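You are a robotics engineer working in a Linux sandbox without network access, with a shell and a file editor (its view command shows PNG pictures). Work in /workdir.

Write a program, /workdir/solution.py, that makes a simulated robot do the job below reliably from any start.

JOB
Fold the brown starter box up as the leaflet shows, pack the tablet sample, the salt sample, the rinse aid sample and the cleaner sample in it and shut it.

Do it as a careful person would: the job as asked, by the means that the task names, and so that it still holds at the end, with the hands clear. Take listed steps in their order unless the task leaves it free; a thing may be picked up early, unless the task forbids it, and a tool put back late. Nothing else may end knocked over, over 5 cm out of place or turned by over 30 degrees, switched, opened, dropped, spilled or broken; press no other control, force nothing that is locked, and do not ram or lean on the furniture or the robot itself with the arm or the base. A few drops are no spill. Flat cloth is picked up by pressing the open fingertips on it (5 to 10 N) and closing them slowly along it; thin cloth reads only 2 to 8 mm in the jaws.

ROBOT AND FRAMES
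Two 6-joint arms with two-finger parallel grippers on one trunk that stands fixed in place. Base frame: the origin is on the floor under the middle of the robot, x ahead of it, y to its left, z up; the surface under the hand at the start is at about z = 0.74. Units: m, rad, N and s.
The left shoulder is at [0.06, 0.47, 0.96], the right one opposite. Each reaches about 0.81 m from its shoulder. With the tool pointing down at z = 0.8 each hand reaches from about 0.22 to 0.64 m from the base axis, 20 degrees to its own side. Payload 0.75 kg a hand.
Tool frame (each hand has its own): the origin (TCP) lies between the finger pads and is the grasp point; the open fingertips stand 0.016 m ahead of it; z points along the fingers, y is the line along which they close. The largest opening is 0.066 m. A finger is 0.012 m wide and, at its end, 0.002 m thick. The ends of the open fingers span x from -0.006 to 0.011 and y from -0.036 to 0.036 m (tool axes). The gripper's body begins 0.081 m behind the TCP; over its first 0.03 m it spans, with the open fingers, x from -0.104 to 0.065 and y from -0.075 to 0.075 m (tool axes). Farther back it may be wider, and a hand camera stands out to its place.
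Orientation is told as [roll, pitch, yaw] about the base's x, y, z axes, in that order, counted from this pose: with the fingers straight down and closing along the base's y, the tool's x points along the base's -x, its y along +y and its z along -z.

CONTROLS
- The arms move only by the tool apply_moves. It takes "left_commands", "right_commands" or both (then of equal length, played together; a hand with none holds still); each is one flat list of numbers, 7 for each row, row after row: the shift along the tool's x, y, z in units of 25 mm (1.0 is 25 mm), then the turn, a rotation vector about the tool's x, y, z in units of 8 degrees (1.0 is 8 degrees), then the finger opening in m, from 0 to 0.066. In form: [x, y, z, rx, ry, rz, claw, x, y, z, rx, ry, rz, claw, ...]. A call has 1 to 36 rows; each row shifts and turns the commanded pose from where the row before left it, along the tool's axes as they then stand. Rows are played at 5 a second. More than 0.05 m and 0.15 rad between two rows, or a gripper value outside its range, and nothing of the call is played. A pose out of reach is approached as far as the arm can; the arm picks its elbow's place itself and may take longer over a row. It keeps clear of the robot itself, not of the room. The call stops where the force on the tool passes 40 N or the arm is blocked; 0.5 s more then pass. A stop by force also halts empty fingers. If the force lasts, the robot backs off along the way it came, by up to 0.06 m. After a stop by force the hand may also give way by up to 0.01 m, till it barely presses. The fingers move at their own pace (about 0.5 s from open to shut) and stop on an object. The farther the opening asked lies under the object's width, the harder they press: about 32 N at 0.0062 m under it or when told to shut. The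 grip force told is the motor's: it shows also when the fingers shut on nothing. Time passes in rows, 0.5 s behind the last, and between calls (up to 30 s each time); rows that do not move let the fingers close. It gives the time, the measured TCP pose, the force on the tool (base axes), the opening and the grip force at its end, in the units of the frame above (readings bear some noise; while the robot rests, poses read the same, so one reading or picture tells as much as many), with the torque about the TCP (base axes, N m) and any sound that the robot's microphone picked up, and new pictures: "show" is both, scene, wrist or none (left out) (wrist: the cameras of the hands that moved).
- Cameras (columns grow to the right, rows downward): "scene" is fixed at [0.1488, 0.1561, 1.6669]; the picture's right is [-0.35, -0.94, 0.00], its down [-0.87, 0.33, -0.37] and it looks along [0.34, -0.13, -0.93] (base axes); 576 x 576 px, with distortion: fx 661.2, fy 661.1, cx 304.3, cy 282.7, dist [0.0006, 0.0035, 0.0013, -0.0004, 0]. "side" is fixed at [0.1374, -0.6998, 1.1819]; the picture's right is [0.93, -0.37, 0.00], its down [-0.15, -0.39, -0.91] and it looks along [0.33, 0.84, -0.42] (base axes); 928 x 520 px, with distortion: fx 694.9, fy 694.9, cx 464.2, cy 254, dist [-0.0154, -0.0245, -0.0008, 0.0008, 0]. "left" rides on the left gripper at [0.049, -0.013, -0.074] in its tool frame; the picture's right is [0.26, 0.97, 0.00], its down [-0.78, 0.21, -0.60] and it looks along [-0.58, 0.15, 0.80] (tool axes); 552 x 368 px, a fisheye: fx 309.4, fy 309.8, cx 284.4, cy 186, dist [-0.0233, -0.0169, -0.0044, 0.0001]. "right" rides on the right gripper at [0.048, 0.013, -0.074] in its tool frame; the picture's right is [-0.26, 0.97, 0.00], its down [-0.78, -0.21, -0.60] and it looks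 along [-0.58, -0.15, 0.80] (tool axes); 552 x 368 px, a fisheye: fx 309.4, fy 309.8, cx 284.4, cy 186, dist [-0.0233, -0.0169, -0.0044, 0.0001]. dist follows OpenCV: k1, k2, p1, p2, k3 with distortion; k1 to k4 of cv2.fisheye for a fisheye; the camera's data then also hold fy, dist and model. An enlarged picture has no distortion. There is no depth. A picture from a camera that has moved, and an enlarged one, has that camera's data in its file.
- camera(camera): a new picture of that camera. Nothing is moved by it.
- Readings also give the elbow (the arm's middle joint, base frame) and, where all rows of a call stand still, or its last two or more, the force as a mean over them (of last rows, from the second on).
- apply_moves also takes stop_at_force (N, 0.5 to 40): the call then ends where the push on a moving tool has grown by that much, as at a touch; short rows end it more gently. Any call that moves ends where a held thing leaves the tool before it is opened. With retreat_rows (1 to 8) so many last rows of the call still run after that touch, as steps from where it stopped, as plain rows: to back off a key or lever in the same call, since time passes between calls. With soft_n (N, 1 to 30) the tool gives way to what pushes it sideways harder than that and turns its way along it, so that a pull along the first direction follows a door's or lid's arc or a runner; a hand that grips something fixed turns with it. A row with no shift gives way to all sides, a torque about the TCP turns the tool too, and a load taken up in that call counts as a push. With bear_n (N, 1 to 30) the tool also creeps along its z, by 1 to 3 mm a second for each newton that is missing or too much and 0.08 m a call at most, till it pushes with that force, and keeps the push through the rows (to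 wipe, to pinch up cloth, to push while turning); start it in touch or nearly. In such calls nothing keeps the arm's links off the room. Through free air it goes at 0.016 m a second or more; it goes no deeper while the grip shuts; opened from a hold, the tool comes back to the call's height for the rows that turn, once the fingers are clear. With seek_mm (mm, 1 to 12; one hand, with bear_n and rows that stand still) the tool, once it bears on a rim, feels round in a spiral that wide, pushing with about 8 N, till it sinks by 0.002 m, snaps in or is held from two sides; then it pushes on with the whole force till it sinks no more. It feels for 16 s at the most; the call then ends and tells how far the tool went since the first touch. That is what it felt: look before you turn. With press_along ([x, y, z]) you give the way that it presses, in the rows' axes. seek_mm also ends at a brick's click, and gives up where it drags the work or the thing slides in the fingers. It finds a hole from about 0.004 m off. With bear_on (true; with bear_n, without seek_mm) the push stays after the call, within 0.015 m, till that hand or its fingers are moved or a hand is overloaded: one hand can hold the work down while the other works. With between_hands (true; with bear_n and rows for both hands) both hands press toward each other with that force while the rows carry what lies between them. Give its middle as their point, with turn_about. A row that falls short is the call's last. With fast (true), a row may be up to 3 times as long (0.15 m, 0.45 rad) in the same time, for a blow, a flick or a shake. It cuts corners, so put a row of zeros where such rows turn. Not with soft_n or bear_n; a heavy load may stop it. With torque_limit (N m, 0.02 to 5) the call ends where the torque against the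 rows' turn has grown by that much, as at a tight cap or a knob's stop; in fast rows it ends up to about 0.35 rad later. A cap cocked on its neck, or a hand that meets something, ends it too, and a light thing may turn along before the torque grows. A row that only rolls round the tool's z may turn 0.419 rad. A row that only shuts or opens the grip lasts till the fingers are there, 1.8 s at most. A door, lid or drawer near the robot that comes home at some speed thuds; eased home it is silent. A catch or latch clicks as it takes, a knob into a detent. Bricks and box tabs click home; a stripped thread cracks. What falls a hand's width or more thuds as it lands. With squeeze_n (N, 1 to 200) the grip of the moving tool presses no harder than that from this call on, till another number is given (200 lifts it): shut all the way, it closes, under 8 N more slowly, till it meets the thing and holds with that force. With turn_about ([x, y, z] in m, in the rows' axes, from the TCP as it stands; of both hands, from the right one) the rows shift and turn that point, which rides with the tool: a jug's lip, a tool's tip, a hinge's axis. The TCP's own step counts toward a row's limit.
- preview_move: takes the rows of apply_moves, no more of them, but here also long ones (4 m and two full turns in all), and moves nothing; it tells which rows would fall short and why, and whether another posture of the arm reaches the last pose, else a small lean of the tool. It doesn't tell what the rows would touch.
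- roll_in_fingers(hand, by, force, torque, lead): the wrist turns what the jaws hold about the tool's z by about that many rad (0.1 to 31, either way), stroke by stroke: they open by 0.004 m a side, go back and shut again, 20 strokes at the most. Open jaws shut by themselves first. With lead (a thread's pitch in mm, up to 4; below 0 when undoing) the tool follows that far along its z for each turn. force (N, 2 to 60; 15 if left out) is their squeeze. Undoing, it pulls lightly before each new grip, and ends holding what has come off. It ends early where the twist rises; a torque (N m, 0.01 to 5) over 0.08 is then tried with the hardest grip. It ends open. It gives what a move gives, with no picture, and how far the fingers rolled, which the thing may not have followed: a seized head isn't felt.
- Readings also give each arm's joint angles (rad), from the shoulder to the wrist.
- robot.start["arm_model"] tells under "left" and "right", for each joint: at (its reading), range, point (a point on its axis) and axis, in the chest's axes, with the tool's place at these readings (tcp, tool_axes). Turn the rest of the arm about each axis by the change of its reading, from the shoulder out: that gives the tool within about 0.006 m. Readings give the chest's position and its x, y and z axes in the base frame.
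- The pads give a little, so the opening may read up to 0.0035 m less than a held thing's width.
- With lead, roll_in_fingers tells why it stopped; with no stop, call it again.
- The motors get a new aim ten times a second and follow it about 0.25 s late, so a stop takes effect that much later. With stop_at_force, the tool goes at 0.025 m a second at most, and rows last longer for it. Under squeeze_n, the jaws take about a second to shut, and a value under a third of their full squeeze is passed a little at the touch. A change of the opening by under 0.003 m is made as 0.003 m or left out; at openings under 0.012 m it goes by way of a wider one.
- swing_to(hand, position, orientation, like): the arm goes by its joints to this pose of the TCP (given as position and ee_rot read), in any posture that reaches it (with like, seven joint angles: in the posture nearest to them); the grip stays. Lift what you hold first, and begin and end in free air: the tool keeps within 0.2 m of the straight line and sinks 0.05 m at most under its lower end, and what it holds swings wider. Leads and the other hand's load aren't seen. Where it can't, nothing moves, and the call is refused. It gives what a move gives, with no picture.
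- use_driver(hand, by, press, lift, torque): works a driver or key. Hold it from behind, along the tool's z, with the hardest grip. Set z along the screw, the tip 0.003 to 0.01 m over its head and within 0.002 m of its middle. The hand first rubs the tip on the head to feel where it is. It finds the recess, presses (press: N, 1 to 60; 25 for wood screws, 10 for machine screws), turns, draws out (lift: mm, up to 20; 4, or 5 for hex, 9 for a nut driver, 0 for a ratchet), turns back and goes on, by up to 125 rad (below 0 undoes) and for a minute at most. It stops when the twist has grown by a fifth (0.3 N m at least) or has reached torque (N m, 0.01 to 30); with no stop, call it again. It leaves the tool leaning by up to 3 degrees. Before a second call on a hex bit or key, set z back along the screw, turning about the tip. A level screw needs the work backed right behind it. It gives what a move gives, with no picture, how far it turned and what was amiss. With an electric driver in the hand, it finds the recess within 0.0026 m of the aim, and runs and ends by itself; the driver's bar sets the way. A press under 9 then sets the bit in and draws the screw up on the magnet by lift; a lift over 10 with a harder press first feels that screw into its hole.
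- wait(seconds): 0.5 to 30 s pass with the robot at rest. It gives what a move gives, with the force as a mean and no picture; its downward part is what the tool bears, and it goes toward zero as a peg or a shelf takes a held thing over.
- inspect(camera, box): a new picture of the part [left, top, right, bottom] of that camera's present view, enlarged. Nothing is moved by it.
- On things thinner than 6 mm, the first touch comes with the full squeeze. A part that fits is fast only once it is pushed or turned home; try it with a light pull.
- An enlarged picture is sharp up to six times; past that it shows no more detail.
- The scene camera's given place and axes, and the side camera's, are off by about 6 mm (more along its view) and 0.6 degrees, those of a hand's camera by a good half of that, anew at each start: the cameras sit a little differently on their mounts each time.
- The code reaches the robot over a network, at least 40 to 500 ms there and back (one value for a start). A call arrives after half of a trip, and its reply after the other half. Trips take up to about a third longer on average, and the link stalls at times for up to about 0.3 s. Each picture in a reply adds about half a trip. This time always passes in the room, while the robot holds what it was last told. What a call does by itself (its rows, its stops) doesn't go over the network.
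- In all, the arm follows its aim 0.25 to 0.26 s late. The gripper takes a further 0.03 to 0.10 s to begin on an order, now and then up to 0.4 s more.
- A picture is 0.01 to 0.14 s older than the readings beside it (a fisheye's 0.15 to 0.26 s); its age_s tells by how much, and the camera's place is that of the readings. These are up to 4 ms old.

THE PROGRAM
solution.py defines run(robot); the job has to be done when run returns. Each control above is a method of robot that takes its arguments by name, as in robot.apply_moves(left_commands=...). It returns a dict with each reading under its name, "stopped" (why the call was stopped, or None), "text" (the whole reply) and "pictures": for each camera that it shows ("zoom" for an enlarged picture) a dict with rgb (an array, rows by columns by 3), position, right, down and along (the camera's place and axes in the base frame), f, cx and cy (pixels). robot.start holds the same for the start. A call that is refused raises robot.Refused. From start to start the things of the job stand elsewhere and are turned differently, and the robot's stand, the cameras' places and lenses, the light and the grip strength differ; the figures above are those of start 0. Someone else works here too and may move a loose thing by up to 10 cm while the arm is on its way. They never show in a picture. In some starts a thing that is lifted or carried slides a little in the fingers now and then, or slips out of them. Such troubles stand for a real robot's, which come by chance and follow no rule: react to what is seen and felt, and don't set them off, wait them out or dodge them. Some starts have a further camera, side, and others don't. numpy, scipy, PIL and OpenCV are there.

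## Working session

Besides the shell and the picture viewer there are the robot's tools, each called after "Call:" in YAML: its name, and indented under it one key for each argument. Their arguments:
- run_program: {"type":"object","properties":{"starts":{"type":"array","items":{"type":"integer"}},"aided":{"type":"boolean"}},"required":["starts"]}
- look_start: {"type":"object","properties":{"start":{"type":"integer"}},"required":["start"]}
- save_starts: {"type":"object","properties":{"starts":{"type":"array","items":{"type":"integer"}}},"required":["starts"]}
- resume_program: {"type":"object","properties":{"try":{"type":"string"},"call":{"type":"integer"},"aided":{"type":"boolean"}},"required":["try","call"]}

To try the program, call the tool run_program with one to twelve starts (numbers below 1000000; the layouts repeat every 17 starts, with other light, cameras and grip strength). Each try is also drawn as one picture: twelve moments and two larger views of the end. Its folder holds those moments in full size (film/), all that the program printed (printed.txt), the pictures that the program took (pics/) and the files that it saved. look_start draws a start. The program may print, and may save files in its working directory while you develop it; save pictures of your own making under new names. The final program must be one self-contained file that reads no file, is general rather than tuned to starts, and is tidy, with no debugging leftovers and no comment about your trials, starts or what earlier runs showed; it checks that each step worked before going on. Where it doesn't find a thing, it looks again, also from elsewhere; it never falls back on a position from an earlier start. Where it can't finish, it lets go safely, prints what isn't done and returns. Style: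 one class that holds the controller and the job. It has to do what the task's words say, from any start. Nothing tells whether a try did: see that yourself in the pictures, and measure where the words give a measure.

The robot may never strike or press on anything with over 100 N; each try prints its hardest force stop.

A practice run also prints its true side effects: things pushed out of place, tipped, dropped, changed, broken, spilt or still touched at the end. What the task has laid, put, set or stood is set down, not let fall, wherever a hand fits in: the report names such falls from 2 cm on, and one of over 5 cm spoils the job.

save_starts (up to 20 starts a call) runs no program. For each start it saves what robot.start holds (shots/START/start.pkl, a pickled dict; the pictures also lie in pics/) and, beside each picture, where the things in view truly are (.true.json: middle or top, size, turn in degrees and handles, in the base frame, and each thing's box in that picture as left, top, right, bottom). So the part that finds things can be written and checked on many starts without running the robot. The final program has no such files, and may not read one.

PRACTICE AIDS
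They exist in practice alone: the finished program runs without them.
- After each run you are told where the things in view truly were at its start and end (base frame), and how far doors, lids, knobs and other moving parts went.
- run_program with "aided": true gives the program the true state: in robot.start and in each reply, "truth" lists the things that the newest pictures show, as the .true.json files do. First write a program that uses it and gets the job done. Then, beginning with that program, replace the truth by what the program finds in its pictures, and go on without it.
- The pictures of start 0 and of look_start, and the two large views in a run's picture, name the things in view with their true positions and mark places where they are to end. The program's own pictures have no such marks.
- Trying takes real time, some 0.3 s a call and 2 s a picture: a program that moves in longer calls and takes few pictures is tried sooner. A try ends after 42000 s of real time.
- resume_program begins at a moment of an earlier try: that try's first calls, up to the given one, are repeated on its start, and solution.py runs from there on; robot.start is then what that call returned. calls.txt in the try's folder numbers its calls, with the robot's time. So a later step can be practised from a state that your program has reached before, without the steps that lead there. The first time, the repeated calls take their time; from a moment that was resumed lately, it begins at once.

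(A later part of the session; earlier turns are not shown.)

```bash
cd /workdir && sed -n 271,530p src/30_vision.py
```

```text
            matches = [self.match_card(view, reach, panels) for view in views]
            if fingers:
                matches += [self.match_fingers(view, reach) for view in views if view["camera"] in free[:2]
                            and view["camera"] != "scene"]
            matches = [match for match in matches if match and match["found"].any()]
            scale = max(0.7, reach / 6)
            for match in matches:
                base = match["misses"](self.estimate)
                idle = np.concatenate([index[SLOTS[name]] for name in ("left", "right", "scene")
                                       if name != match["view"]["camera"]])
                match["slope"] = np.stack([base * 0 if column in idle else
                                           (match["misses"](self.estimate + 1e-5 * (index == column)) - base) / 1e-5
                                           for column in columns], 1)
            for _ in range(4):
                normal = np.diag(spread[columns] ** -2.0)
                pull = (self.estimate - prior)[columns] * spread[columns] ** -2.0
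                for match in matches:
                    misses = match["misses"](self.estimate)
                    weights = match["weights"] * match["found"] / (1 + (misses / scale) ** 2) / (3 * scale) ** 2
                    normal += match["slope"].T @ (match["slope"] * weights[:, None])
                    pull += match["slope"].T @ (weights * misses)
                self.estimate[columns] -= np.linalg.solve(normal, pull)
        for match in matches:
            match["good"] = match["found"] & (np.abs(match["misses"](self.estimate)) < 1.5)
        return matches

    @staticmethod
    def agreement(matches):
        """The share of the model's visible edge points that the pictures bear out."""
        total = sum(match["weights"].sum() for match in matches)
        return sum(match["weights"] @ match["good"] for match in matches) / max(20, total)

    def table_map(self, view, image, height, cell, x_range=(0.12, 0.86), y_range=(-0.55, 0.55)):
        """An image redrawn as a map of the level at that height above the table: rows along x, columns along y."""
        x, y = np.meshgrid(np.arange(*x_range, cell), np.arange(*y_range, cell), indexing="ij")
        pixels = self.project(view, np.stack([x, y, np.full_like(x, TABLE + height)], -1))
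        inside = ((pixels > 0) & (pixels < np.array(image.shape[1::-1]) - 1)).all(-1)
        return self.sample(image, pixels), inside, x, y

    def spot_box(self, view, swings, within=1.0):
        """Search the table for the outline of the box as it stands, turned by any of some angles and moved by so much."""
        cell, area = 0.004, ((0.0, 0.86), (-0.7, 0.7))
        brown, inside, x, y = self.table_map(view, view["brown"], 0.0, cell, *area)
        inside &= self.table_map(view, self.hidden_by_arms(view), 0.0, cell, *area)[0] == 0
        if self.shades is None:
            self.shades = np.percentile(brown[inside & (x > 0.3) & (x < 0.65) & (np.abs(y) < 0.22)], (15, 85))
        card = np.clip((brown - self.shades.mean()) / np.ptp(self.shades) * 4, -1, 1) * (inside & (x > 0.22))
        eye, trial, best = self.camera_pose(view)[0], self.estimate.copy(), (-np.inf,)
        for yaw in self.yaw() + np.array(swings) * DEG:
            trial[SLOTS["box"]][2] = yaw
            centre, shape = trial[SLOTS["box"]][:2] + about_z(yaw)[:2, 1] * 0.059, np.zeros((131, 131), np.uint8)
            for corners in self.panel_corners(trial):
                corners = eye[:2] + (corners - eye)[:, :2] * (TABLE - eye[2]) / (corners - eye)[:, 2:]
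                cv2.fillPoly(shape, [np.round(((corners - centre) / cell + 65)[:, ::-1] * 8).astype(np.int32)], 1, shift=3)
            pattern = 2.0 * shape - cv2.dilate(shape, np.ones((9, 9), np.uint8))
            pattern -= 0.7 * cv2.erode(shape, np.ones((9, 9), np.uint8))
            score = cv2.filter2D(card.astype(np.float32), -1, pattern.astype(np.float32), borderType=cv2.BORDER_CONSTANT)
            score[np.hypot(x - centre[0], y - centre[1]) > within] = -np.inf
            at = np.unravel_index(score.argmax(), score.shape)
            best = max(best, (score[at], *(np.array([x[at], y[at]]) - about_z(yaw)[:2, 1] * 0.059), wrap(yaw)))
        self.estimate[SLOTS["box"]] = best[1:]

    def evidence(self, views, estimate):
        """How well the views bear out the edges that the box would show."""
        total = 0.0
        for view in views:
            _, kinds, weights, pixels, normals, offsets = self.visible_edges(view, estimate)
            if len(kinds):
                strength = self.edge_strength(view, kinds, (pixels + normals * offsets[:, None])[:, None], normals)
                total += weights @ (np.tanh(np.maximum(strength[:, 0], 0)) - 0.3)
        return total

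    def firm_panels(self, names):
        """The panels that stay where they are if the named ones turn."""
        return [name for name in PANELS if not any(name in self.carried(other) for other in names)]

    def shapes(self, names):
        """The estimate as it is, and with the named panels in each other shape that they may have taken."""
        estimates = [self.estimate.copy()]
        for shape in SHAPES:
            if set(shape) <= set(names):
                estimates.append(self.estimate.copy())
                for name, angle in shape.items():
                    estimates[-1][SLOTS[name]] = angle * DEG
        return estimates

    def place_box(self, view, firm):
        """Fit the box's place to the edges of some panels, both from where it is expected and from a search."""
        expected, fits = self.estimate.copy(), []
        for search in (False, True):
            self.estimate = expected.copy()
            if search:
                self.spot_box(view, range(-36, 37, 3), 0.15)
            matches = self.refine([view], ["box"], (12, 8, 5, 4, 3), panels=firm)
            fits.append((self.evidence([view], self.estimate), self.agreement(matches), self.estimate))
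        _, agreement, self.estimate = max(fits, key=lambda fit: fit[0])
        return agreement

    def scan_fold(self, views, name, expected):
        """Set a panel to the angle with the best evidence, less the surprise at that angle."""
        _, pivot, axis, _, _ = PANELS[name]
        radius = max(np.abs((np.array(PANELS[part][3]) - pivot) @ axis[::-1]).max() for part in self.carried(name))
        lowest, trial = (-46 if name.startswith(("ear", "rear")) else -2) * DEG, self.estimate.copy()
        angles = np.clip(self.estimate[SLOTS[name]] + np.arange(-60, 61) * 1.6 / radius, lowest, 125 * DEG)

        def merit(angle):
            trial[SLOTS[name]] = angle
            return self.evidence(views, trial) - 2 * np.log1p(((angle - expected) / (15 * DEG)) ** 2)

        self.estimate[SLOTS[name]] = max(np.unique(angles), key=merit)

    def fit_folds(self, views, names):
        """Find the angles of the named panels and follow the others that stand up. Each hand's view may be a little off."""
        prior, spread = self.estimate.copy(), SPREAD.copy()
        cameras = [view["camera"] + " camera" for view in views[1:]]
        raised = [name for name in FOLDS if self.angle(name) > 25 and name not in names]
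        for name in raised:
            spread[SLOTS[name]] = 3 * DEG
        for name in cameras:
            spread[SLOTS[name]] = [3 * MM] * 3 + [0.8 * DEG] * 3
        if cameras:
            self.refine(views[1:], cameras, (10, 6, 4), prior, spread, self.firm_panels(names))
        fits = []
        for self.estimate in self.shapes(names):
            for _ in range(1 + (len(names) > 1)):
                for name in names:
                    self.scan_fold(views, name, prior[SLOTS[name]][0])
                matches = self.refine(views, ["box", *cameras, *raised, *names], (4, 3), prior, spread)
            fits.append((self.evidence(views, self.estimate), self.agreement(matches), self.estimate))
        _, agreement, self.estimate = max(fits, key=lambda fit: fit[0])
        self.note_fit()
        for name in cameras:
            self.estimate[SLOTS[name]] = prior[SLOTS[name]]
        return agreement

    def note_fit(self):
        pass

    def view_box(self):
        card = np.vstack(self.panel_corners())
        middle = (card.min(0) + card.max(0)) / 2
        return self.look("scene", middle, max(0.42, 2 * np.linalg.norm(card - middle, axis=1).max() + 0.07))

    def find_box(self, names):
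        """Look for the box where it is expected, then all over the table, from above and with the hands' cameras.

        The named panels may stand otherwise than expected. Returns a close view from above."""
        expected, shapes, firm = self.estimate.copy(), self.shapes(names), self.firm_panels(names)
        best = (0.5, None, None)
        for camera in (None, "scene", *HANDS):
            self.estimate = expected.copy()
            if camera in HANDS:
                wide = self.glance(camera, self.on_box(0, 0, 0), 0.36)
            else:
                wide = [self.look(camera)] if camera else []
            for shape in shapes:
                self.estimate = shape.copy()
                for view in wide:
                    self.spot_box(view, range(-90, 91, 3), 0.2 if camera == "scene" else 1.0)
                for _ in range(2):
                    before, view = self.on_box(0, 0, 0), self.view_box()
                    agreement = self.place_box(view, firm)
                    if np.linalg.norm(self.on_box(0, 0, 0) - before) < 0.03:
                        break
                best = max(best, (agreement, view, self.estimate.copy()), key=lambda fit: fit[0])
                if best[0] > 0.64:
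                    break
            if best[0] > 0.58:
                break
        if best[1] is None:
            self.estimate = expected
            raise Unfinished("finding the box again")
        _, view, self.estimate = best
        return view

    def check(self):
        """See from above where the box lies now, and from both hands too how its doubtful panels stand."""
        names, self.doubtful = self.doubtful, []
        views, frames = [self.find_box(names)], self.panel_frames()
        centres = [frames[name][0] + frames[name][1] @ self.grids[name].mean(0) for name in names]
        for hand in HANDS if names else ():
            views += self.glance(hand, 0.7 * np.mean(centres, 0) + 0.3 * self.on_box(0, 0, 0), least_tilt=30)
        self.fit_folds(views, names)

    def survey_postures(self, hand):
        """Postures that show the blank to a hand's camera while they exercise every joint."""
        side, middle = SIDE[hand], self.on_box(0, 50, 0)
        for heading, tilt, roll, distance in ((50, 8, -110, 0.17), (95, 35, -130, 0.13), (50, 42, -70, 0.13),
                                              (5, 35, -10, 0.13), (50, 0, -10, 0.10), (100, 35, -20, 0.16),
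                                              (50, 40, 40, 0.19), (5, 30, 100, 0.12), (50, 8, 100, 0.18),
                                              (95, 30, 70, 0.12)):
            tool = attitude(-side * heading, tilt, -side * roll)
            point = middle - tool[:, 2] * distance
            point[0] = max(point[0], 0.29)
            point[2] = max(point[2], TABLE + 0.11)
            for _ in range(20):
                q = self.posture(hand, point, tool)
                if self.in_range(q) and q[2] > 0.6:
                    yield q
                    break
                point = point + unit((SHOULDER[hand] - point) * [0.3, 1, 0]) * 0.012

    def calibrate(self):
        """Find the blank, and from views of it the true joint angles and the true places of the cameras."""
        for _ in range(3):
            self.back_off()
            self.set_offsets(np.zeros(len(SPREAD)))
            view, self.shades = self.look("scene"), None
            self.spot_box(view, range(0, 360, 3))
            self.refine([view], ["box"], (10, 6, 4, 3))
            views = [self.look("scene", self.on_box(0, 59, 0), 0.56)]
            for hand in HANDS:
                for q in self.survey_postures(hand):
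                    views += self.view_from(hand, q)
                self.back_off()
            prior = np.zeros(len(SPREAD))
            prior[SLOTS["box"]] = self.estimate[SLOTS["box"]]
            matches = self.refine(views, [*HANDS, "scene", "box"], (60, 45, 30, 18, 10, 6, 4, 3), prior, fingers=True)
            fitted, self.estimate = self.estimate, prior
            self.set_offsets(fitted)
            if len(views) > 14 and self.agreement(matches) > 0.8:
                return
        raise Unfinished("finding the blank")

    def set_offsets(self, estimate):
        """Take on a new estimate; the arms' aims are counted in the true joint angles, so they move with it."""
        for hand in HANDS:
            self.aim[hand] = self.aim[hand] + (estimate - self.estimate)[SLOTS[hand]][:6]
        self.estimate = estimate

    def view_from(self, hand, q):
        """The view of a hand's camera from a posture; in a list, which is empty if the arm does not get there."""
        try:
            self.set_width(hand, OPEN)
            self.swing(hand, q)
        except (Setback, self.robot.Refused):
            return []
        self.reply = self.robot.wait(seconds=0.5)
        return [self.look(hand)]

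    def glance(self, hand, point, distance=0.29, least_tilt=20):
        """Views of a point from a hand's camera, between its fingers and from above all that stands up."""
        top = self.card_points()[:, 2].max(initial=TABLE + 0.05) + 0.045
        for tilt in [*range(least_tilt, 61, 5), *range(least_tilt, 0, -5)]:
            tool = attitude(self.bearing(hand, point), tilt)
            sight = tool @ unit([-0.34, 0.11 * SIDE[hand], 1])
            tip = point - sight * distance + tool @ (FINGERTIP - self.mount[hand][0])
            q = self.posture(hand, tip - sight * max(0, top - tip[2]) / -sight[2], tool)
            if self.in_range(q) and q[2] > 0.65:
                break
        views = self.view_from(hand, q)
        self.back_off()
        return views
```

```bash
cd /workdir && python3 dev/final.py && grep -n "truth\|open(\|pickle\|note_" solution.py; tail -25 solution.py; mkdir -p exp/old && cp -r src exp/old/src_118
```

```text
unused: ['numpy']
2032 lines; longest 128 ; over 130: 0
            except Unfinished as step:
                left_out.append(str(step))
        if left_out:
            raise Unfinished(" and ".join(left_out))

    def shut(self):
        self.persist("shutting the lid", lambda: self.is_shut(171 if self.last_try == ("press",) else 177),
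                     self.close_lid, moves=8)

    def work(self):
        stages = [("finding the blank", self.calibrate), ("finding the samples", self.survey_table),
                  ("folding the tray", self.fold_tray), ("folding the lid's wings and flap", self.fold_lid),
                  ("packing the samples", self.fill), ("shutting the box", self.shut)]
        for number, (_, stage) in enumerate(stages):
            try:
                stage()
            except (Unfinished, Setback, self.robot.Refused) as trouble:
                self.back_off()
                print(f"Gave up at {trouble}. Not done: {', '.join(what for what, _ in stages[number:])}.")
                return
        print("The box is folded, packed and shut.")


def run(robot):
    StarterBoxJob(robot).work()
```

Call:
run_program:
  starts: [1003,1004,1005,1006,1007,1008,1009,1010,1011,1012]
  aided: false

```text
start 1003: the program ran to its end; ended at 1951 s after 1131 calls; force stops 0; side effects: none; picture: runs/118_start1003/film.png
truly, at the start (base frame, m): brown starter box middle [0.39, 0.051, 0.741], turned 156.0 degrees; tablet sample middle [0.607, 0.236, 0.749], turned 27.0 degrees; brown starter box inside top [0.389, 0.05, 0.743], turned 156.0 degrees; salt sample middle [0.627, 0.069, 0.749], turned 21.0 degrees; rinse aid sample middle [0.633, -0.105, 0.749], turned -170.0 degrees; cleaner sample middle [0.535, -0.166, 0.749], turned -116.0 degrees; brown starter box left lid wing middle [0.41, -0.161, 0.741], turned to 0.0 degrees (shut 90.0, open 0.0); brown starter box left back ear middle [0.456, -0.081, 0.741], turned to 0.0 degrees (shut 90.0, open 0.0); brown starter box lid middle [0.316, -0.116, 0.741], turned to -0.0 degrees (shut 90.0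, open 0.0); brown starter box back wall middle [0.352, -0.035, 0.741], turned to -0.0 degrees (shut 90.0, open 0.0); brown starter box lid flap middle [0.282, -0.194, 0.741], turned to 0.0 degrees (shut 90.0, open 0.0); brown starter box left side middle [0.494, 0.005, 0.741], turned to 0.0 degrees (shut 90.0, open 0.0); brown starter box right front ear middle [0.325, 0.186, 0.741], turned to -0.0 degrees (shut 90.0, open 0.0); brown starter box right side middle [0.285, 0.097, 0.741], turned to 0.0 degrees (shut 90.0, open 0.0); brown starter box right lid wing middle [0.219, -0.077, 0.741], turned to 0.0 degrees (shut 90.0, open 0.0); brown starter box right back ear middle [0.248, 0.012, 0.741], turned to 0.0 degrees (shut 90.0, open 0.0)
truly, at the end (base frame, m): brown starter box middle [0.392, 0.058, 0.741], turned -179.0 degrees; tablet sample middle [0.422, 0.08, 0.752], turned -90.0 degrees; brown starter box inside top [0.392, 0.056, 0.743], turned -179.0 degrees; salt sample middle [0.359, 0.078, 0.752], turned -89.0 degrees; rinse aid sample middle [0.428, 0.022, 0.752], turned -180.0 degrees; cleaner sample middle [0.359, 0.021, 0.752], turned -179.0 degrees; green flow restrictor middle [0.353, 0.43, 0.746], turned -90.0 degrees; yellow strainer middle [0.348, 0.375, 0.75], turned -90.0 degrees; brass hose adapter middle [0.358, 0.312, 0.759], turned -90.0 degrees; bamboo tray middle [0.423, -0.463, 0.751], turned -90.0 degrees; orange coil middle [0.446, 0.411, 0.755], turned -95.0 degrees; blue coil middle [0.446, 0.329, 0.755], turned -83.0 degrees; inlet valve body middle [0.452, 0.54, 0.765], turned -90.0 degrees; black yoke middle [0.533, 0.37, 0.75], turned -86.0 degrees; brown starter box wall top middle [0.392, 0.126, 0.787], turned to 81.7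 degrees (shut 90.0, open 0.0); brown starter box right front ear middle [0.328, 0.125, 0.764], turned to 89.6 degrees (shut 90.0, open 0.0)
truly, parts that move: brown starter box left lid wing turns from 90 (shut) to 0 (open) degrees: 0 at the start, 0 to 148 on the way, 87.4 at the end; brown starter box left back ear turns from 90 (shut) to 0 (open) degrees: 0 at the start, -27.9 to 139.9 on the way, 89.3 at the end; brown starter box lid turns from 90 (shut) to 0 (open) degrees: -0 at the start, -1.1 to 92.1 on the way, 92.1 at the end; brown starter box back wall turns from 90 (shut) to 0 (open) degrees: -0 at the start, -2.9 to 90.6 on the way, 87.1 at the end; brown starter box lid flap turns from 90 (shut) to 0 (open) degrees: 0 at the start, 0 to 109.3 on the way, 87.3 at the end; brown starter box left side turns from 90 (shut) to 0 (open) degrees: 0 at the start, 0 to 146.7 on the way, 89 at the end; brown starter box right front ear turns from 90 (shut) to 0 (open) degrees: -0 at the start, -74.1 to 133.7 on the way, 89.6 at the end; brown starter box right side turns from 90 (shut) to 0 (open) degrees: 0 at the start, 0 to 159.3 on the way, 89 at the end
The box is folded, packed and shut.

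start 1004: the program ran to its end; ended at 2080 s after 1095 calls; force stops 0; side effects: none; picture: runs/118_start1004/film.png
truly, at the start (base frame, m): brown starter box middle [0.405, 0.105, 0.741], turned 176.0 degrees; tablet sample middle [0.585, 0.256, 0.749], turned -92.0 degrees; brown starter box inside top [0.404, 0.104, 0.743], turned 176.0 degrees; salt sample middle [0.627, 0.126, 0.749], turned -14.0 degrees; rinse aid sample middle [0.592, -0.025, 0.749], turned 100.0 degrees; cleaner sample middle [0.61, -0.139, 0.749], turned -23.0 degrees; brown starter box lid flap middle [0.385, -0.162, 0.741], turned to 0.0 degrees (shut 90.0, open 0.0); brown starter box lid middle [0.391, -0.078, 0.741], turned to 0.0 degrees (shut 90.0, open 0.0); brown starter box left lid wing middle [0.495, -0.088, 0.741], turned to 0.0 degrees (shut 90.0, open 0.0); brown starter box right lid wing middle [0.287, -0.073, 0.741], turned to 0.0 degrees (shut 90.0, open 0.0); brown starter box inner wall middle [0.415, 0.25, 0.741], turned to 0.0 degrees (shut 90.0, open 0.0); brown starter box wall top middle [0.413, 0.225, 0.741], turned to -0.0 degrees (shut 90.0, open 0.0); brown starter box back wall middle [0.398, 0.011, 0.741], turned to -0.0 degrees (shut 90.0, open 0.0); brown starter box front wall middle [0.411, 0.199, 0.741], turned to -0.0 degrees (shut 90.0, open 0.0); brass hose adapter middle [0.358, 0.362, 0.759], turned -90.0 degrees; blue coil middle [0.446, 0.379, 0.755], turned -83.0 degrees
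truly, at the end (base frame, m): brown starter box middle [0.382, 0.058, 0.741], turned -180.0 degrees; tablet sample middle [0.415, 0.08, 0.752], turned -90.0 degrees; brown starter box inside top [0.382, 0.056, 0.743], turned -180.0 degrees; salt sample middle [0.351, 0.076, 0.752], turned -87.0 degrees; rinse aid sample middle [0.415, 0.021, 0.752], turned 0.0 degrees; cleaner sample middle [0.349, 0.022, 0.752], turned 0.0 degrees; yellow strainer middle [0.348, 0.425, 0.75], turned -90.0 degrees; brass hose adapter middle [0.358, 0.362, 0.759], turned -90.0 degrees; green flow restrictor middle [0.353, 0.48, 0.746], turned -90.0 degrees; bamboo tray middle [0.423, -0.413, 0.751], turned -90.0 degrees; orange coil middle [0.446, 0.461, 0.755], turned -95.0 degrees; blue coil middle [0.446, 0.379, 0.755], turned -83.0 degrees; black yoke middle [0.533, 0.42, 0.75], turned -86.0 degrees; brown starter box wall top middle [0.382, 0.127, 0.787], turned to 82.5 degrees (shut 90.0, open 0.0); brown starter box right front ear middle [0.318, 0.126, 0.765], turned to 89.6 degrees (shut 90.0, open 0.0); brown starter box front wall middle [0.382, 0.13, 0.764], turned to 89.4 degrees (shut 90.0, open 0.0)
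truly, parts that move: brown starter box lid flap turns from 90 (shut) to 0 (open) degrees: 0 at the start, 0 to 116.3 on the way, 88 at the end; brown starter box lid turns from 90 (shut) to 0 (open) degrees: 0 at the start, -1.3 to 91.2 on the way, 91.2 at the end; brown starter box left lid wing turns from 90 (shut) to 0 (open) degrees: 0 at the start, 0 to 170.6 on the way, 101.3 at the end; brown starter box right lid wing turns from 90 (shut) to 0 (open) degrees: 0 at the start, -0.1 to 154.7 on the way, 90.9 at the end; brown starter box inner wall turns from 90 (shut) to 0 (open) degrees: 0 at the start, 0 to 108.1 on the way, 96.5 at the end; brown starter box wall top turns from 90 (shut) to 0 (open) degrees: -0 at the start, -0 to 97 on the way, 82.5 at the end; brown starter box back wall turns from 90 (shut) to 0 (open) degrees: -0 at the start, -2.8 to 90.6 on the way, 87.1 at the end; brown starter box front wall turns from 90 (shut) to 0 (open) degrees: -0 at the start, -0 to 90.6 on the way, 89.4 at the end
The box is folded, packed and shut.

start 1005: the program ran to its end; ended at 2043 s after 1095 calls; force stops 0; side effects: none; picture: runs/118_start1005/film.png
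truly, at the start (base frame, m): brown starter box middle [0.418, -0.124, 0.741], turned -179.0 degrees; tablet sample middle [0.667, 0.157, 0.749], turned -34.0 degrees; brown starter box inside top [0.418, -0.126, 0.743], turned -179.0 degrees; salt sample middle [0.63, -0.095, 0.749], turned -176.0 degrees; rinse aid sample middle [0.554, 0.07, 0.749], turned 153.0 degrees; cleaner sample middle [0.67, -0.219, 0.749], turned 61.0 degrees; brown starter box back wall middle [0.419, -0.219, 0.741], turned to -0.0 degrees (shut 90.0, open 0.0); brown starter box inner wall middle [0.416, 0.021, 0.741], turned to 0.0 degrees (shut 90.0, open 0.0); brown starter box lid middle [0.421, -0.308, 0.741], turned to 0.0 degrees (shut 90.0, open 0.0); brown starter box wall top middle [0.416, -0.004, 0.741], turned to -0.0 degrees (shut 90.0, open 0.0); brown starter box right front ear middle [0.302, -0.029, 0.741], turned to -0.0 degrees (shut 90.0, open 0.0); brown starter box right back ear middle [0.305, -0.22, 0.741], turned to 0.0 degrees (shut 90.0, open 0.0); brown starter box right lid wing middle [0.317, -0.312, 0.741], turned to 0.0 degrees (shut 90.0, open 0.0); brass hose adapter middle [0.358, 0.212, 0.759], turned -90.0 degrees; brown starter box front wall middle [0.416, -0.03, 0.741], turned to -0.0 degrees (shut 90.0, open 0.0); brown starter box lid flap middle [0.422, -0.392, 0.741], turned to 0.0 degrees (shut 90.0, open 0.0)
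truly, at the end (base frame, m): brown starter box middle [0.389, 0.057, 0.741], turned 180.0 degrees; tablet sample middle [0.421, 0.079, 0.752], turned -91.0 degrees; brown starter box inside top [0.389, 0.056, 0.743], turned 180.0 degrees; salt sample middle [0.36, 0.078, 0.752], turned -93.0 degrees; rinse aid sample middle [0.422, 0.02, 0.752], turned 180.0 degrees; cleaner sample middle [0.353, 0.022, 0.752], turned 2.0 degrees; green flow restrictor middle [0.353, 0.33, 0.746], turned -90.0 degrees; inlet valve body middle [0.452, 0.44, 0.765], turned -90.0 degrees; yellow strainer middle [0.348, 0.275, 0.75], turned -90.0 degrees; orange coil middle [0.446, 0.311, 0.755], turned -95.0 degrees; bamboo tray middle [0.423, -0.563, 0.751], turned -90.0 degrees; brass hose adapter middle [0.358, 0.212, 0.759], turned -90.0 degrees; blue coil middle [0.446, 0.229, 0.755], turned -83.0 degrees; black yoke middle [0.533, 0.27, 0.75], turned -86.0 degrees; brown starter box wall top middle [0.39, 0.126, 0.787], turned to 82.4 degrees (shut 90.0, open 0.0); brown starter box right front ear middle [0.327, 0.126, 0.764], turned to 89.6 degrees (shut 90.0, open 0.0)
truly, parts that move: brown starter box back wall turns from 90 (shut) to 0 (open) degrees: -0 at the start, -0.8 to 90.6 on the way, 87.2 at the end; brown starter box inner wall turns from 90 (shut) to 0 (open) degrees: 0 at the start, -1.4 to 108.3 on the way, 96.6 at the end; brown starter box lid turns from 90 (shut) to 0 (open) degrees: 0 at the start, -1.5 to 92.1 on the way, 92.1 at the end; brown starter box wall top turns from 90 (shut) to 0 (open) degrees: -0 at the start, -0 to 97.7 on the way, 82.4 at the end; brown starter box right front ear turns from 90 (shut) to 0 (open) degrees: -0 at the start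, -45.3 to 132.6 on the way, 89.6 at the end; brown starter box right back ear turns from 90 (shut) to 0 (open) degrees: 0 at the start, -45.2 to 146.2 on the way, 89.4 at the end; brown starter box right lid wing turns from 90 (shut) to 0 (open) degrees: 0 at the start, 0 to 152 on the way, 89.8 at the end; brown starter box front wall turns from 90 (shut) to 0 (open) degrees: -0 at the start, -0 to 90.7 on the way, 89.4 at the end
The box is folded, packed and shut.

start 1006: the program ran to its end; ended at 2189 s after 1184 calls; force stops 0; side effects: none; picture: runs/118_start1006/film.png
truly, at the start (base frame, m): brown starter box middle [0.395, -0.025, 0.741], turned 179.0 degrees; tablet sample middle [0.606, -0.083, 0.749], turned 175.0 degrees; brown starter box inside top [0.395, -0.026, 0.743], turned 179.0 degrees; salt sample middle [0.604, 0.042, 0.749], turned -166.0 degrees; rinse aid sample middle [0.677, -0.167, 0.749], turned -104.0 degrees; cleaner sample middle [0.595, -0.258, 0.749], turned 136.0 degrees; brown starter box inner wall middle [0.397, 0.121, 0.741], turned to 0.0 degrees (shut 90.0, open 0.0); brown starter box wall top middle [0.396, 0.096, 0.741], turned to -0.0 degrees (shut 90.0, open 0.0); brown starter box front wall middle [0.396, 0.07, 0.741], turned to -0.0 degrees (shut 90.0, open 0.0); brass hose adapter middle [0.358, 0.212, 0.759], turned -90.0 degrees; blue coil middle [0.446, 0.229, 0.755], turned -83.0 degrees; brown starter box left front ear middle [0.51, 0.071, 0.741], turned to -0.0 degrees (shut 90.0, open 0.0); brown starter box right front ear middle [0.282, 0.074, 0.741], turned to -0.0 degrees (shut 90.0, open 0.0); yellow strainer middle [0.348, 0.275, 0.75], turned -90.0 degrees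; brown starter box left side middle [0.509, -0.026, 0.741], turned to 0.0 degrees (shut 90.0, open 0.0); brown starter box lid flap middle [0.391, -0.292, 0.741], turned to 0.0 degrees (shut 90.0, open 0.0)
truly, at the end (base frame, m): brown starter box middle [0.384, 0.056, 0.741], turned -180.0 degrees; tablet sample middle [0.421, 0.079, 0.752], turned -93.0 degrees; brown starter box inside top [0.384, 0.054, 0.743], turned -180.0 degrees; salt sample middle [0.351, 0.08, 0.752], turned 90.0 degrees; rinse aid sample middle [0.417, 0.018, 0.752], turned -179.0 degrees; cleaner sample middle [0.351, 0.02, 0.752], turned -179.0 degrees; green flow restrictor middle [0.353, 0.33, 0.746], turned -90.0 degrees; inlet valve body middle [0.452, 0.44, 0.765], turned -90.0 degrees; yellow strainer middle [0.348, 0.275, 0.75], turned -90.0 degrees; orange coil middle [0.446, 0.311, 0.755], turned -95.0 degrees; bamboo tray middle [0.423, -0.563, 0.751], turned -90.0 degrees; steel plunger middle [0.433, 0.588, 0.765], turned -90.0 degrees; brass hose adapter middle [0.358, 0.212, 0.759], turned -90.0 degrees; plunger block middle [0.433, 0.61, 0.748], turned -90.0 degrees; blue coil middle [0.446, 0.229, 0.755], turned -83.0 degrees; black yoke middle [0.533, 0.27, 0.75], turned -86.0 degrees
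truly, parts that move: brown starter box inner wall turns from 90 (shut) to 0 (open) degrees: 0 at the start, -1.4 to 108.9 on the way, 97.8 at the end; brown starter box wall top turns from 90 (shut) to 0 (open) degrees: -0 at the start, -0.6 to 97.8 on the way, 81.1 at the end; brown starter box front wall turns from 90 (shut) to 0 (open) degrees: -0 at the start, -0 to 90.7 on the way, 89.4 at the end; brown starter box left front ear turns from 90 (shut) to 0 (open) degrees: -0 at the start, -22.8 to 133.1 on the way, 89.6 at the end; brown starter box right front ear turns from 90 (shut) to 0 (open) degrees: -0 at the start, -27.9 to 135.8 on the way, 89.6 at the end; brown starter box left side turns from 90 (shut) to 0 (open) degrees: 0 at the start, 0 to 144.3 on the way, 89.3 at the end; brown starter box lid flap turns from 90 (shut) to 0 (open) degrees: 0 at the start, 0 to 107.6 on the way, 88.2 at the end; brown starter box lid turns from 90 (shut) to 0 (open) degrees: -0 at the start, -2 to 90.9 on the way, 90.9 at the end
The box is folded, packed and shut.

start 1007: the program ran to its end; ended at 2009 s after 1141 calls; force stops 0; side effects: none; picture: runs/118_start1007/film.png
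truly, at the start (base frame, m): brown starter box middle [0.368, -0.048, 0.741], turned 151.0 degrees; tablet sample middle [0.554, 0.245, 0.749], turned 157.0 degrees; brown starter box inside top [0.367, -0.05, 0.743], turned 151.0 degrees; salt sample middle [0.619, 0.115, 0.749], turned 91.0 degrees; rinse aid sample middle [0.547, -0.093, 0.749], turned 59.0 degrees; cleaner sample middle [0.665, -0.121, 0.749], turned 89.0 degrees; brown starter box right front ear middle [0.315, 0.091, 0.741], turned to -0.0 degrees (shut 90.0, open 0.0); brown starter box right side middle [0.268, 0.007, 0.741], turned to 0.0 degrees (shut 90.0, open 0.0); brown starter box front wall middle [0.413, 0.034, 0.741], turned to -0.0 degrees (shut 90.0, open 0.0); brown starter box wall top middle [0.426, 0.057, 0.741], turned to 0.0 degrees (shut 90.0, open 0.0); brown starter box inner wall middle [0.438, 0.079, 0.741], turned to 0.0 degrees (shut 90.0, open 0.0); bamboo tray middle [0.423, -0.463, 0.751], turned -90.0 degrees; brown starter box right back ear middle [0.223, -0.076, 0.741], turned to 0.0 degrees (shut 90.0, open 0.0); brass hose adapter middle [0.358, 0.312, 0.759], turned -90.0 degrees; brown starter box back wall middle [0.323, -0.131, 0.741], turned to -0.0 degrees (shut 90.0, open 0.0); yellow strainer middle [0.348, 0.375, 0.75], turned -90.0 degrees
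truly, at the end (base frame, m): brown starter box middle [0.387, 0.058, 0.741], turned -180.0 degrees; tablet sample middle [0.415, 0.079, 0.752], turned 90.0 degrees; brown starter box inside top [0.387, 0.057, 0.743], turned -180.0 degrees; salt sample middle [0.356, 0.081, 0.752], turned 90.0 degrees; rinse aid sample middle [0.42, 0.02, 0.752], turned 0.0 degrees; cleaner sample middle [0.349, 0.023, 0.752], turned 1.0 degrees; green flow restrictor middle [0.353, 0.43, 0.746], turned -90.0 degrees; yellow strainer middle [0.348, 0.375, 0.75], turned -90.0 degrees; brass hose adapter middle [0.358, 0.312, 0.759], turned -90.0 degrees; bamboo tray middle [0.423, -0.463, 0.751], turned -90.0 degrees; orange coil middle [0.445, 0.411, 0.755], turned -95.0 degrees; blue coil middle [0.445, 0.329, 0.755], turned -83.0 degrees; inlet valve body middle [0.452, 0.54, 0.765], turned -90.0 degrees; black yoke middle [0.533, 0.37, 0.75], turned -86.0 degrees; brown starter box wall top middle [0.387, 0.127, 0.787], turned to 80.1 degrees (shut 90.0, open 0.0); brown starter box right front ear middle [0.324, 0.127, 0.765], turned to 89.6 degrees (shut 90.0, open 0.0)
truly, parts that move: brown starter box right front ear turns from 90 (shut) to 0 (open) degrees: -0 at the start, -67.7 to 135.6 on the way, 89.6 at the end; brown starter box right side turns from 90 (shut) to 0 (open) degrees: 0 at the start, 0 to 157.3 on the way, 89 at the end; brown starter box front wall turns from 90 (shut) to 0 (open) degrees: -0 at the start, -0 to 90.7 on the way, 89.4 at the end; brown starter box wall top turns from 90 (shut) to 0 (open) degrees: 0 at the start, 0 to 97.6 on the way, 80.1 at the end; brown starter box inner wall turns from 90 (shut) to 0 (open) degrees: 0 at the start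, -1.4 to 107.3 on the way, 98.8 at the end; brown starter box right back ear turns from 90 (shut) to 0 (open) degrees: 0 at the start, -67.7 to 138.1 on the way, 89.3 at the end; brown starter box back wall turns from 90 (shut) to 0 (open) degrees: -0 at the start, -2 to 90.6 on the way, 87.1 at the end; brown starter box lid flap turns from 90 (shut) to 0 (open) degrees: 0 at the start, 0 to 107.7 on the way, 87.7 at the end
The box is folded, packed and shut.

start 1008: the program ran to its end; ended at 2017 s after 1215 calls; force stops 0; side effects: none; picture: runs/118_start1008/film.png
truly, at the start (base frame, m): brown starter box middle [0.378, -0.123, 0.741], turned -1.0 degrees; tablet sample middle [0.614, 0.151, 0.749], turned -50.0 degrees; brown starter box inside top [0.378, -0.122, 0.743], turned -1.0 degrees; salt sample middle [0.561, 0.038, 0.749], turned -157.0 degrees; rinse aid sample middle [0.602, -0.102, 0.749], turned -140.0 degrees; cleaner sample middle [0.658, -0.312, 0.749], turned -125.0 degrees; brown starter box front wall middle [0.377, -0.218, 0.741], turned to -0.0 degrees (shut 90.0, open 0.0); brown starter box wall top middle [0.376, -0.244, 0.741], turned to -0.0 degrees (shut 90.0, open 0.0); brown starter box inner wall middle [0.376, -0.269, 0.741], turned to 0.0 degrees (shut 90.0, open 0.0); brown starter box right front ear middle [0.491, -0.221, 0.741], turned to -0.0 degrees (shut 90.0, open 0.0); brown starter box left front ear middle [0.263, -0.219, 0.741], turned to -0.0 degrees (shut 90.0, open 0.0); brown starter box right side middle [0.492, -0.125, 0.741], turned to 0.0 degrees (shut 90.0, open 0.0); brown starter box left side middle [0.263, -0.122, 0.741], turned to 0.0 degrees (shut 90.0, open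 0.0); brown starter box left lid wing middle [0.276, 0.064, 0.741], turned to 0.0 degrees (shut 90.0, open 0.0); brown starter box back wall middle [0.379, -0.029, 0.741], turned to -0.0 degrees (shut 90.0, open 0.0); brass hose adapter middle [0.358, 0.212, 0.759], turned -90.0 degrees
truly, at the end (base frame, m): brown starter box middle [0.392, -0.095, 0.741], turned 0.0 degrees; tablet sample middle [0.364, -0.11, 0.752], turned -89.0 degrees; brown starter box inside top [0.392, -0.093, 0.743], turned 0.0 degrees; salt sample middle [0.424, -0.118, 0.752], turned 91.0 degrees; rinse aid sample middle [0.358, -0.058, 0.752], turned 0.0 degrees; cleaner sample middle [0.427, -0.059, 0.752], turned -180.0 degrees; green flow restrictor middle [0.353, 0.33, 0.746], turned -90.0 degrees; inlet valve body middle [0.452, 0.44, 0.765], turned -90.0 degrees; yellow strainer middle [0.348, 0.275, 0.75], turned -90.0 degrees; orange coil middle [0.446, 0.311, 0.755], turned -95.0 degrees; bamboo tray middle [0.423, -0.563, 0.751], turned -90.0 degrees; brass hose adapter middle [0.358, 0.212, 0.759], turned -90.0 degrees; blue coil middle [0.446, 0.229, 0.755], turned -83.0 degrees; brown starter box wall top middle [0.392, -0.163, 0.787], turned to 81.1 degrees (shut 90.0, open 0.0); brown starter box left front ear middle [0.329, -0.163, 0.764], turned to 89.6 degrees (shut 90.0, open 0.0); brown starter box front wall middle [0.392, -0.166, 0.764], turned to 89.4 degrees (shut 90.0, open 0.0)
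truly, parts that move: brown starter box front wall turns from 90 (shut) to 0 (open) degrees: -0 at the start, -0 to 90.7 on the way, 89.4 at the end; brown starter box wall top turns from 90 (shut) to 0 (open) degrees: -0 at the start, -0 to 97.7 on the way, 81.1 at the end; brown starter box inner wall turns from 90 (shut) to 0 (open) degrees: 0 at the start, -1.4 to 109.7 on the way, 97.9 at the end; brown starter box right front ear turns from 90 (shut) to 0 (open) degrees: -0 at the start, -38.7 to 132.2 on the way, 89.6 at the end; brown starter box left front ear turns from 90 (shut) to 0 (open) degrees: -0 at the start, -69.9 to 134.2 on the way, 89.6 at the end; brown starter box right side turns from 90 (shut) to 0 (open) degrees: 0 at the start, 0 to 149.3 on the way, 89.5 at the end; brown starter box left side turns from 90 (shut) to 0 (open) degrees: 0 at the start, 0 to 158 on the way, 89.2 at the end; brown starter box left lid wing turns from 90 (shut) to 0 (open) degrees: 0 at the start, 0 to 157.5 on the way, 92.4 at the end
The box is folded, packed and shut.

start 1009: the program ran to its end; ended at 1978 s after 1129 calls; force stops 0; side effects: none; picture: runs/118_start1009/film.png
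truly, at the start (base frame, m): brown starter box middle [0.399, 0.09, 0.741], turned 160.0 degrees; tablet sample middle [0.622, 0.137, 0.749], turned 44.0 degrees; brown starter box inside top [0.399, 0.089, 0.743], turned 160.0 degrees; salt sample middle [0.639, 0.243, 0.749], turned -158.0 degrees; rinse aid sample middle [0.593, -0.091, 0.749], turned 31.0 degrees; cleaner sample middle [0.556, -0.172, 0.749], turned 140.0 degrees; brown starter box left lid wing middle [0.432, -0.12, 0.741], turned to 0.0 degrees (shut 90.0, open 0.0); brown starter box lid flap middle [0.306, -0.161, 0.741], turned to 0.0 degrees (shut 90.0, open 0.0); brown starter box lid middle [0.335, -0.082, 0.741], turned to -0.0 degrees (shut 90.0, open 0.0); brown starter box left back ear middle [0.473, -0.037, 0.741], turned to 0.0 degrees (shut 90.0, open 0.0); brown starter box back wall middle [0.366, 0.002, 0.741], turned to -0.0 degrees (shut 90.0, open 0.0); brown starter box right lid wing middle [0.237, -0.048, 0.741], turned to 0.0 degrees (shut 90.0, open 0.0); brown starter box right back ear middle [0.26, 0.042, 0.741], turned to 0.0 degrees (shut 90.0, open 0.0); brown starter box right side middle [0.292, 0.13, 0.741], turned to 0.0 degrees (shut 90.0, open 0.0); brown starter box left side middle [0.506, 0.05, 0.741], turned to 0.0 degrees (shut 90.0, open 0.0); brown starter box right front ear middle [0.326, 0.221, 0.741], turned to -0.0 degrees (shut 90.0, open 0.0)
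truly, at the end (base frame, m): brown starter box middle [0.374, 0.073, 0.741], turned -180.0 degrees; tablet sample middle [0.405, 0.094, 0.752], turned -90.0 degrees; brown starter box inside top [0.374, 0.071, 0.743], turned -180.0 degrees; salt sample middle [0.344, 0.091, 0.752], turned 91.0 degrees; rinse aid sample middle [0.41, 0.038, 0.752], turned 1.0 degrees; cleaner sample middle [0.339, 0.037, 0.752], turned -180.0 degrees; green flow restrictor middle [0.353, 0.43, 0.746], turned -90.0 degrees; yellow strainer middle [0.348, 0.375, 0.75], turned -90.0 degrees; brass hose adapter middle [0.358, 0.312, 0.759], turned -90.0 degrees; bamboo tray middle [0.423, -0.463, 0.751], turned -90.0 degrees; orange coil middle [0.446, 0.411, 0.755], turned -95.0 degrees; blue coil middle [0.446, 0.329, 0.755], turned -83.0 degrees; inlet valve body middle [0.452, 0.54, 0.765], turned -90.0 degrees; black yoke middle [0.533, 0.37, 0.75], turned -86.0 degrees; brown starter box wall top middle [0.374, 0.141, 0.787], turned to 81.0 degrees (shut 90.0, open 0.0); brown starter box right front ear middle [0.311, 0.141, 0.764], turned to 89.6 degrees (shut 90.0, open 0.0)
truly, parts that move: brown starter box left lid wing turns from 90 (shut) to 0 (open) degrees: 0 at the start, 0 to 170.5 on the way, 101.3 at the end; brown starter box lid flap turns from 90 (shut) to 0 (open) degrees: 0 at the start, 0 to 111.6 on the way, 87.1 at the end; brown starter box lid turns from 90 (shut) to 0 (open) degrees: -0 at the start, -2.5 to 92.4 on the way, 92.4 at the end; brown starter box left back ear turns from 90 (shut) to 0 (open) degrees: 0 at the start, -18.2 to 139.8 on the way, 89.3 at the end; brown starter box back wall turns from 90 (shut) to 0 (open) degrees: -0 at the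 start, -3.2 to 90.6 on the way, 87.3 at the end; brown starter box right lid wing turns from 90 (shut) to 0 (open) degrees: 0 at the start, 0 to 157.2 on the way, 91.7 at the end; brown starter box right back ear turns from 90 (shut) to 0 (open) degrees: 0 at the start, -66 to 140.4 on the way, 89.4 at the end; brown starter box right side turns from 90 (shut) to 0 (open) degrees: 0 at the start, 0 to 156.8 on the way, 89.1 at the end
The box is folded, packed and shut.

start 1010: the program ran to its end; ended at 2056 s after 1081 calls; force stops 0; side effects: none; picture: runs/118_start1010/film.png
truly, at the start (base frame, m): brown starter box middle [0.379, -0.05, 0.741], turned 162.0 degrees; tablet sample middle [0.583, 0.183, 0.749], turned 42.0 degrees; brown starter box inside top [0.379, -0.051, 0.743], turned 162.0 degrees; salt sample middle [0.56, -0.197, 0.749], turned 115.0 degrees; rinse aid sample middle [0.572, 0.077, 0.749], turned 102.0 degrees; cleaner sample middle [0.648, -0.222, 0.749], turned -134.0 degrees; brass hose adapter middle [0.358, 0.262, 0.759], turned -90.0 degrees; brown starter box inner wall middle [0.424, 0.089, 0.741], turned to 0.0 degrees (shut 90.0, open 0.0); blue coil middle [0.446, 0.279, 0.755], turned -83.0 degrees; brown starter box wall top middle [0.416, 0.065, 0.741], turned to -0.0 degrees (shut 90.0, open 0.0); brown starter box right front ear middle [0.3, 0.077, 0.741], turned to -0.0 degrees (shut 90.0, open 0.0); brown starter box front wall middle [0.408, 0.04, 0.741], turned to -0.0 degrees (shut 90.0, open 0.0); yellow strainer middle [0.348, 0.325, 0.75], turned -90.0 degrees; orange coil middle [0.446, 0.361, 0.755], turned -95.0 degrees; brown starter box back wall middle [0.35, -0.139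, 0.741], turned to -0.0 degrees (shut 90.0, open 0.0); brown starter box lid middle [0.323, -0.224, 0.741], turned to 0.0 degrees (shut 90.0, open 0.0)
truly, at the end (base frame, m): brown starter box middle [0.39, 0.059, 0.741], turned 180.0 degrees; tablet sample middle [0.422, 0.083, 0.752], turned 90.0 degrees; brown starter box inside top [0.39, 0.057, 0.743], turned 180.0 degrees; salt sample middle [0.359, 0.077, 0.752], turned 90.0 degrees; rinse aid sample middle [0.422, 0.021, 0.752], turned 178.0 degrees; cleaner sample middle [0.356, 0.024, 0.752], turned 179.0 degrees; green flow restrictor middle [0.353, 0.38, 0.746], turned -90.0 degrees; yellow strainer middle [0.348, 0.325, 0.75], turned -90.0 degrees; orange coil middle [0.446, 0.361, 0.755], turned -95.0 degrees; bamboo tray middle [0.423, -0.513, 0.751], turned -90.0 degrees; inlet valve body middle [0.452, 0.49, 0.765], turned -90.0 degrees; brass hose adapter middle [0.358, 0.262, 0.759], turned -90.0 degrees; blue coil middle [0.446, 0.279, 0.755], turned -83.0 degrees; black yoke middle [0.533, 0.32, 0.75], turned -86.0 degrees; plunger block middle [0.433, 0.66, 0.748], turned -90.0 degrees; brown starter box wall top middle [0.39, 0.127, 0.787], turned to 80.5 degrees (shut 90.0, open 0.0)
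truly, parts that move: brown starter box inner wall turns from 90 (shut) to 0 (open) degrees: 0 at the start, -1.4 to 108.2 on the way, 98.5 at the end; brown starter box wall top turns from 90 (shut) to 0 (open) degrees: -0 at the start, -0 to 97.9 on the way, 80.5 at the end; brown starter box right front ear turns from 90 (shut) to 0 (open) degrees: -0 at the start, -57.4 to 133 on the way, 89.6 at the end; brown starter box front wall turns from 90 (shut) to 0 (open) degrees: -0 at the start, -0 to 90.6 on the way, 89.4 at the end; brown starter box back wall turns from 90 (shut) to 0 (open) degrees: -0 at the start, -2.4 to 90.6 on the way, 87.2 at the end; brown starter box lid turns from 90 (shut) to 0 (open) degrees: 0 at the start, -2.6 to 91.3 on the way, 91.3 at the end; brown starter box right back ear turns from 90 (shut) to 0 (open) degrees: 0 at the start, -57.3 to 135.1 on the way, 89.3 at the end; brown starter box right lid wing turns from 90 (shut) to 0 (open) degrees: 0 at the start, 0 to 153.8 on the way, 91.5 at the end
The box is folded, packed and shut.

start 1011: the program ran to its end; ended at 2095 s after 1130 calls; force stops 0; side effects: none; picture: runs/118_start1011/film.png
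truly, at the start (base frame, m): brown starter box middle [0.368, -0.008, 0.741], turned -156.0 degrees; tablet sample middle [0.673, -0.125, 0.749], turned 150.0 degrees; brown starter box inside top [0.368, -0.01, 0.743], turned -156.0 degrees; salt sample middle [0.525, 0.195, 0.749], turned 36.0 degrees; rinse aid sample middle [0.59, -0.015, 0.749], turned -23.0 degrees; cleaner sample middle [0.63, -0.212, 0.749], turned -139.0 degrees; brown starter box lid flap middle [0.476, -0.253, 0.741], turned to 0.0 degrees (shut 90.0, open 0.0); brown starter box lid middle [0.442, -0.176, 0.741], turned to 0.0 degrees (shut 90.0, open 0.0); brown starter box right lid wing middle [0.348, -0.22, 0.741], turned to 0.0 degrees (shut 90.0, open 0.0); brown starter box left lid wing middle [0.538, -0.136, 0.741], turned to 0.0 degrees (shut 90.0, open 0.0); brown starter box left front ear middle [0.433, 0.127, 0.741], turned to -0.0 degrees (shut 90.0, open 0.0); brown starter box inner wall middle [0.309, 0.125, 0.741], turned to 0.0 degrees (shut 90.0, open 0.0); brass hose adapter middle [0.358, 0.312, 0.759], turned -90.0 degrees; brown starter box wall top middle [0.319, 0.102, 0.741], turned to -0.0 degrees (shut 90.0, open 0.0); sink stopper middle [0.633, -0.363, 0.757], turned -90.0 degrees; brown starter box front wall middle [0.329, 0.078, 0.741], turned to -0.0 degrees (shut 90.0, open 0.0)
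truly, at the end (base frame, m): brown starter box middle [0.374, 0.064, 0.741], turned 179.0 degrees; tablet sample middle [0.676, -0.127, 0.749], turned 151.0 degrees; brown starter box inside top [0.374, 0.062, 0.743], turned 179.0 degrees; salt sample middle [0.344, 0.09, 0.752], turned 89.0 degrees; rinse aid sample middle [0.6, -0.015, 0.749], turned -22.0 degrees; cleaner sample middle [0.341, 0.031, 0.752], turned 178.0 degrees; green flow restrictor middle [0.353, 0.43, 0.746], turned -90.0 degrees; yellow strainer middle [0.348, 0.375, 0.75], turned -90.0 degrees; brass hose adapter middle [0.358, 0.312, 0.759], turned -90.0 degrees; bamboo tray middle [0.423, -0.463, 0.751], turned -90.0 degrees; orange coil middle [0.446, 0.411, 0.755], turned -95.0 degrees; blue coil middle [0.446, 0.329, 0.755], turned -83.0 degrees; inlet valve body middle [0.452, 0.54, 0.765], turned -90.0 degrees; brown starter box lid flap middle [0.369, -0.194, 0.758], turned to 62.5 degrees (shut 90.0, open 0.0); black yoke middle [0.533, 0.37, 0.75], turned -86.0 degrees; steel plunger middle [0.433, 0.688, 0.765], turned -90.0 degrees
truly, parts that move: brown starter box lid flap turns from 90 (shut) to 0 (open) degrees: 0 at the start, 0 to 109.4 on the way, 62.5 at the end; brown starter box lid turns from 90 (shut) to 0 (open) degrees: 0 at the start, -0.1 to 1.8 on the way, 0 at the end; brown starter box right lid wing turns from 90 (shut) to 0 (open) degrees: 0 at the start, 0 to 157.4 on the way, 93.7 at the end; brown starter box left lid wing turns from 90 (shut) to 0 (open) degrees: 0 at the start, 0 to 171.9 on the way, 102.5 at the end; brown starter box left front ear turns from 90 (shut) to 0 (open) degrees: -0 at the start, -28 to 131.5 on the way, 89.6 at the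 end; brown starter box inner wall turns from 90 (shut) to 0 (open) degrees: 0 at the start, 0 to 109.2 on the way, 98.7 at the end; brown starter box wall top turns from 90 (shut) to 0 (open) degrees: -0 at the start, -0 to 97.8 on the way, 80.3 at the end; brown starter box front wall turns from 90 (shut) to 0 (open) degrees: -0 at the start, -0 to 90.7 on the way, 89.4 at the end
packing the rinse aid sample: there is no room to take the rinse aid sample
packing the rinse aid sample: there is no room to take the rinse aid sample
packing the rinse aid sample: there is no room to take the rinse aid sample
packing the rinse aid sample: there is no room to take the rinse aid sample
packing the rinse aid sample: there is no room to take the rinse aid sample
packing the rinse aid sample: there is no room to take the rinse aid sample
packing the rinse aid sample: there is no room to take the rinse aid sample
packing the rinse aid sample: there is no room to take the rinse aid sample
packing the tablet sample: there is no room to take the tablet sample
packing the tablet sample: there is no room to take the tablet sample
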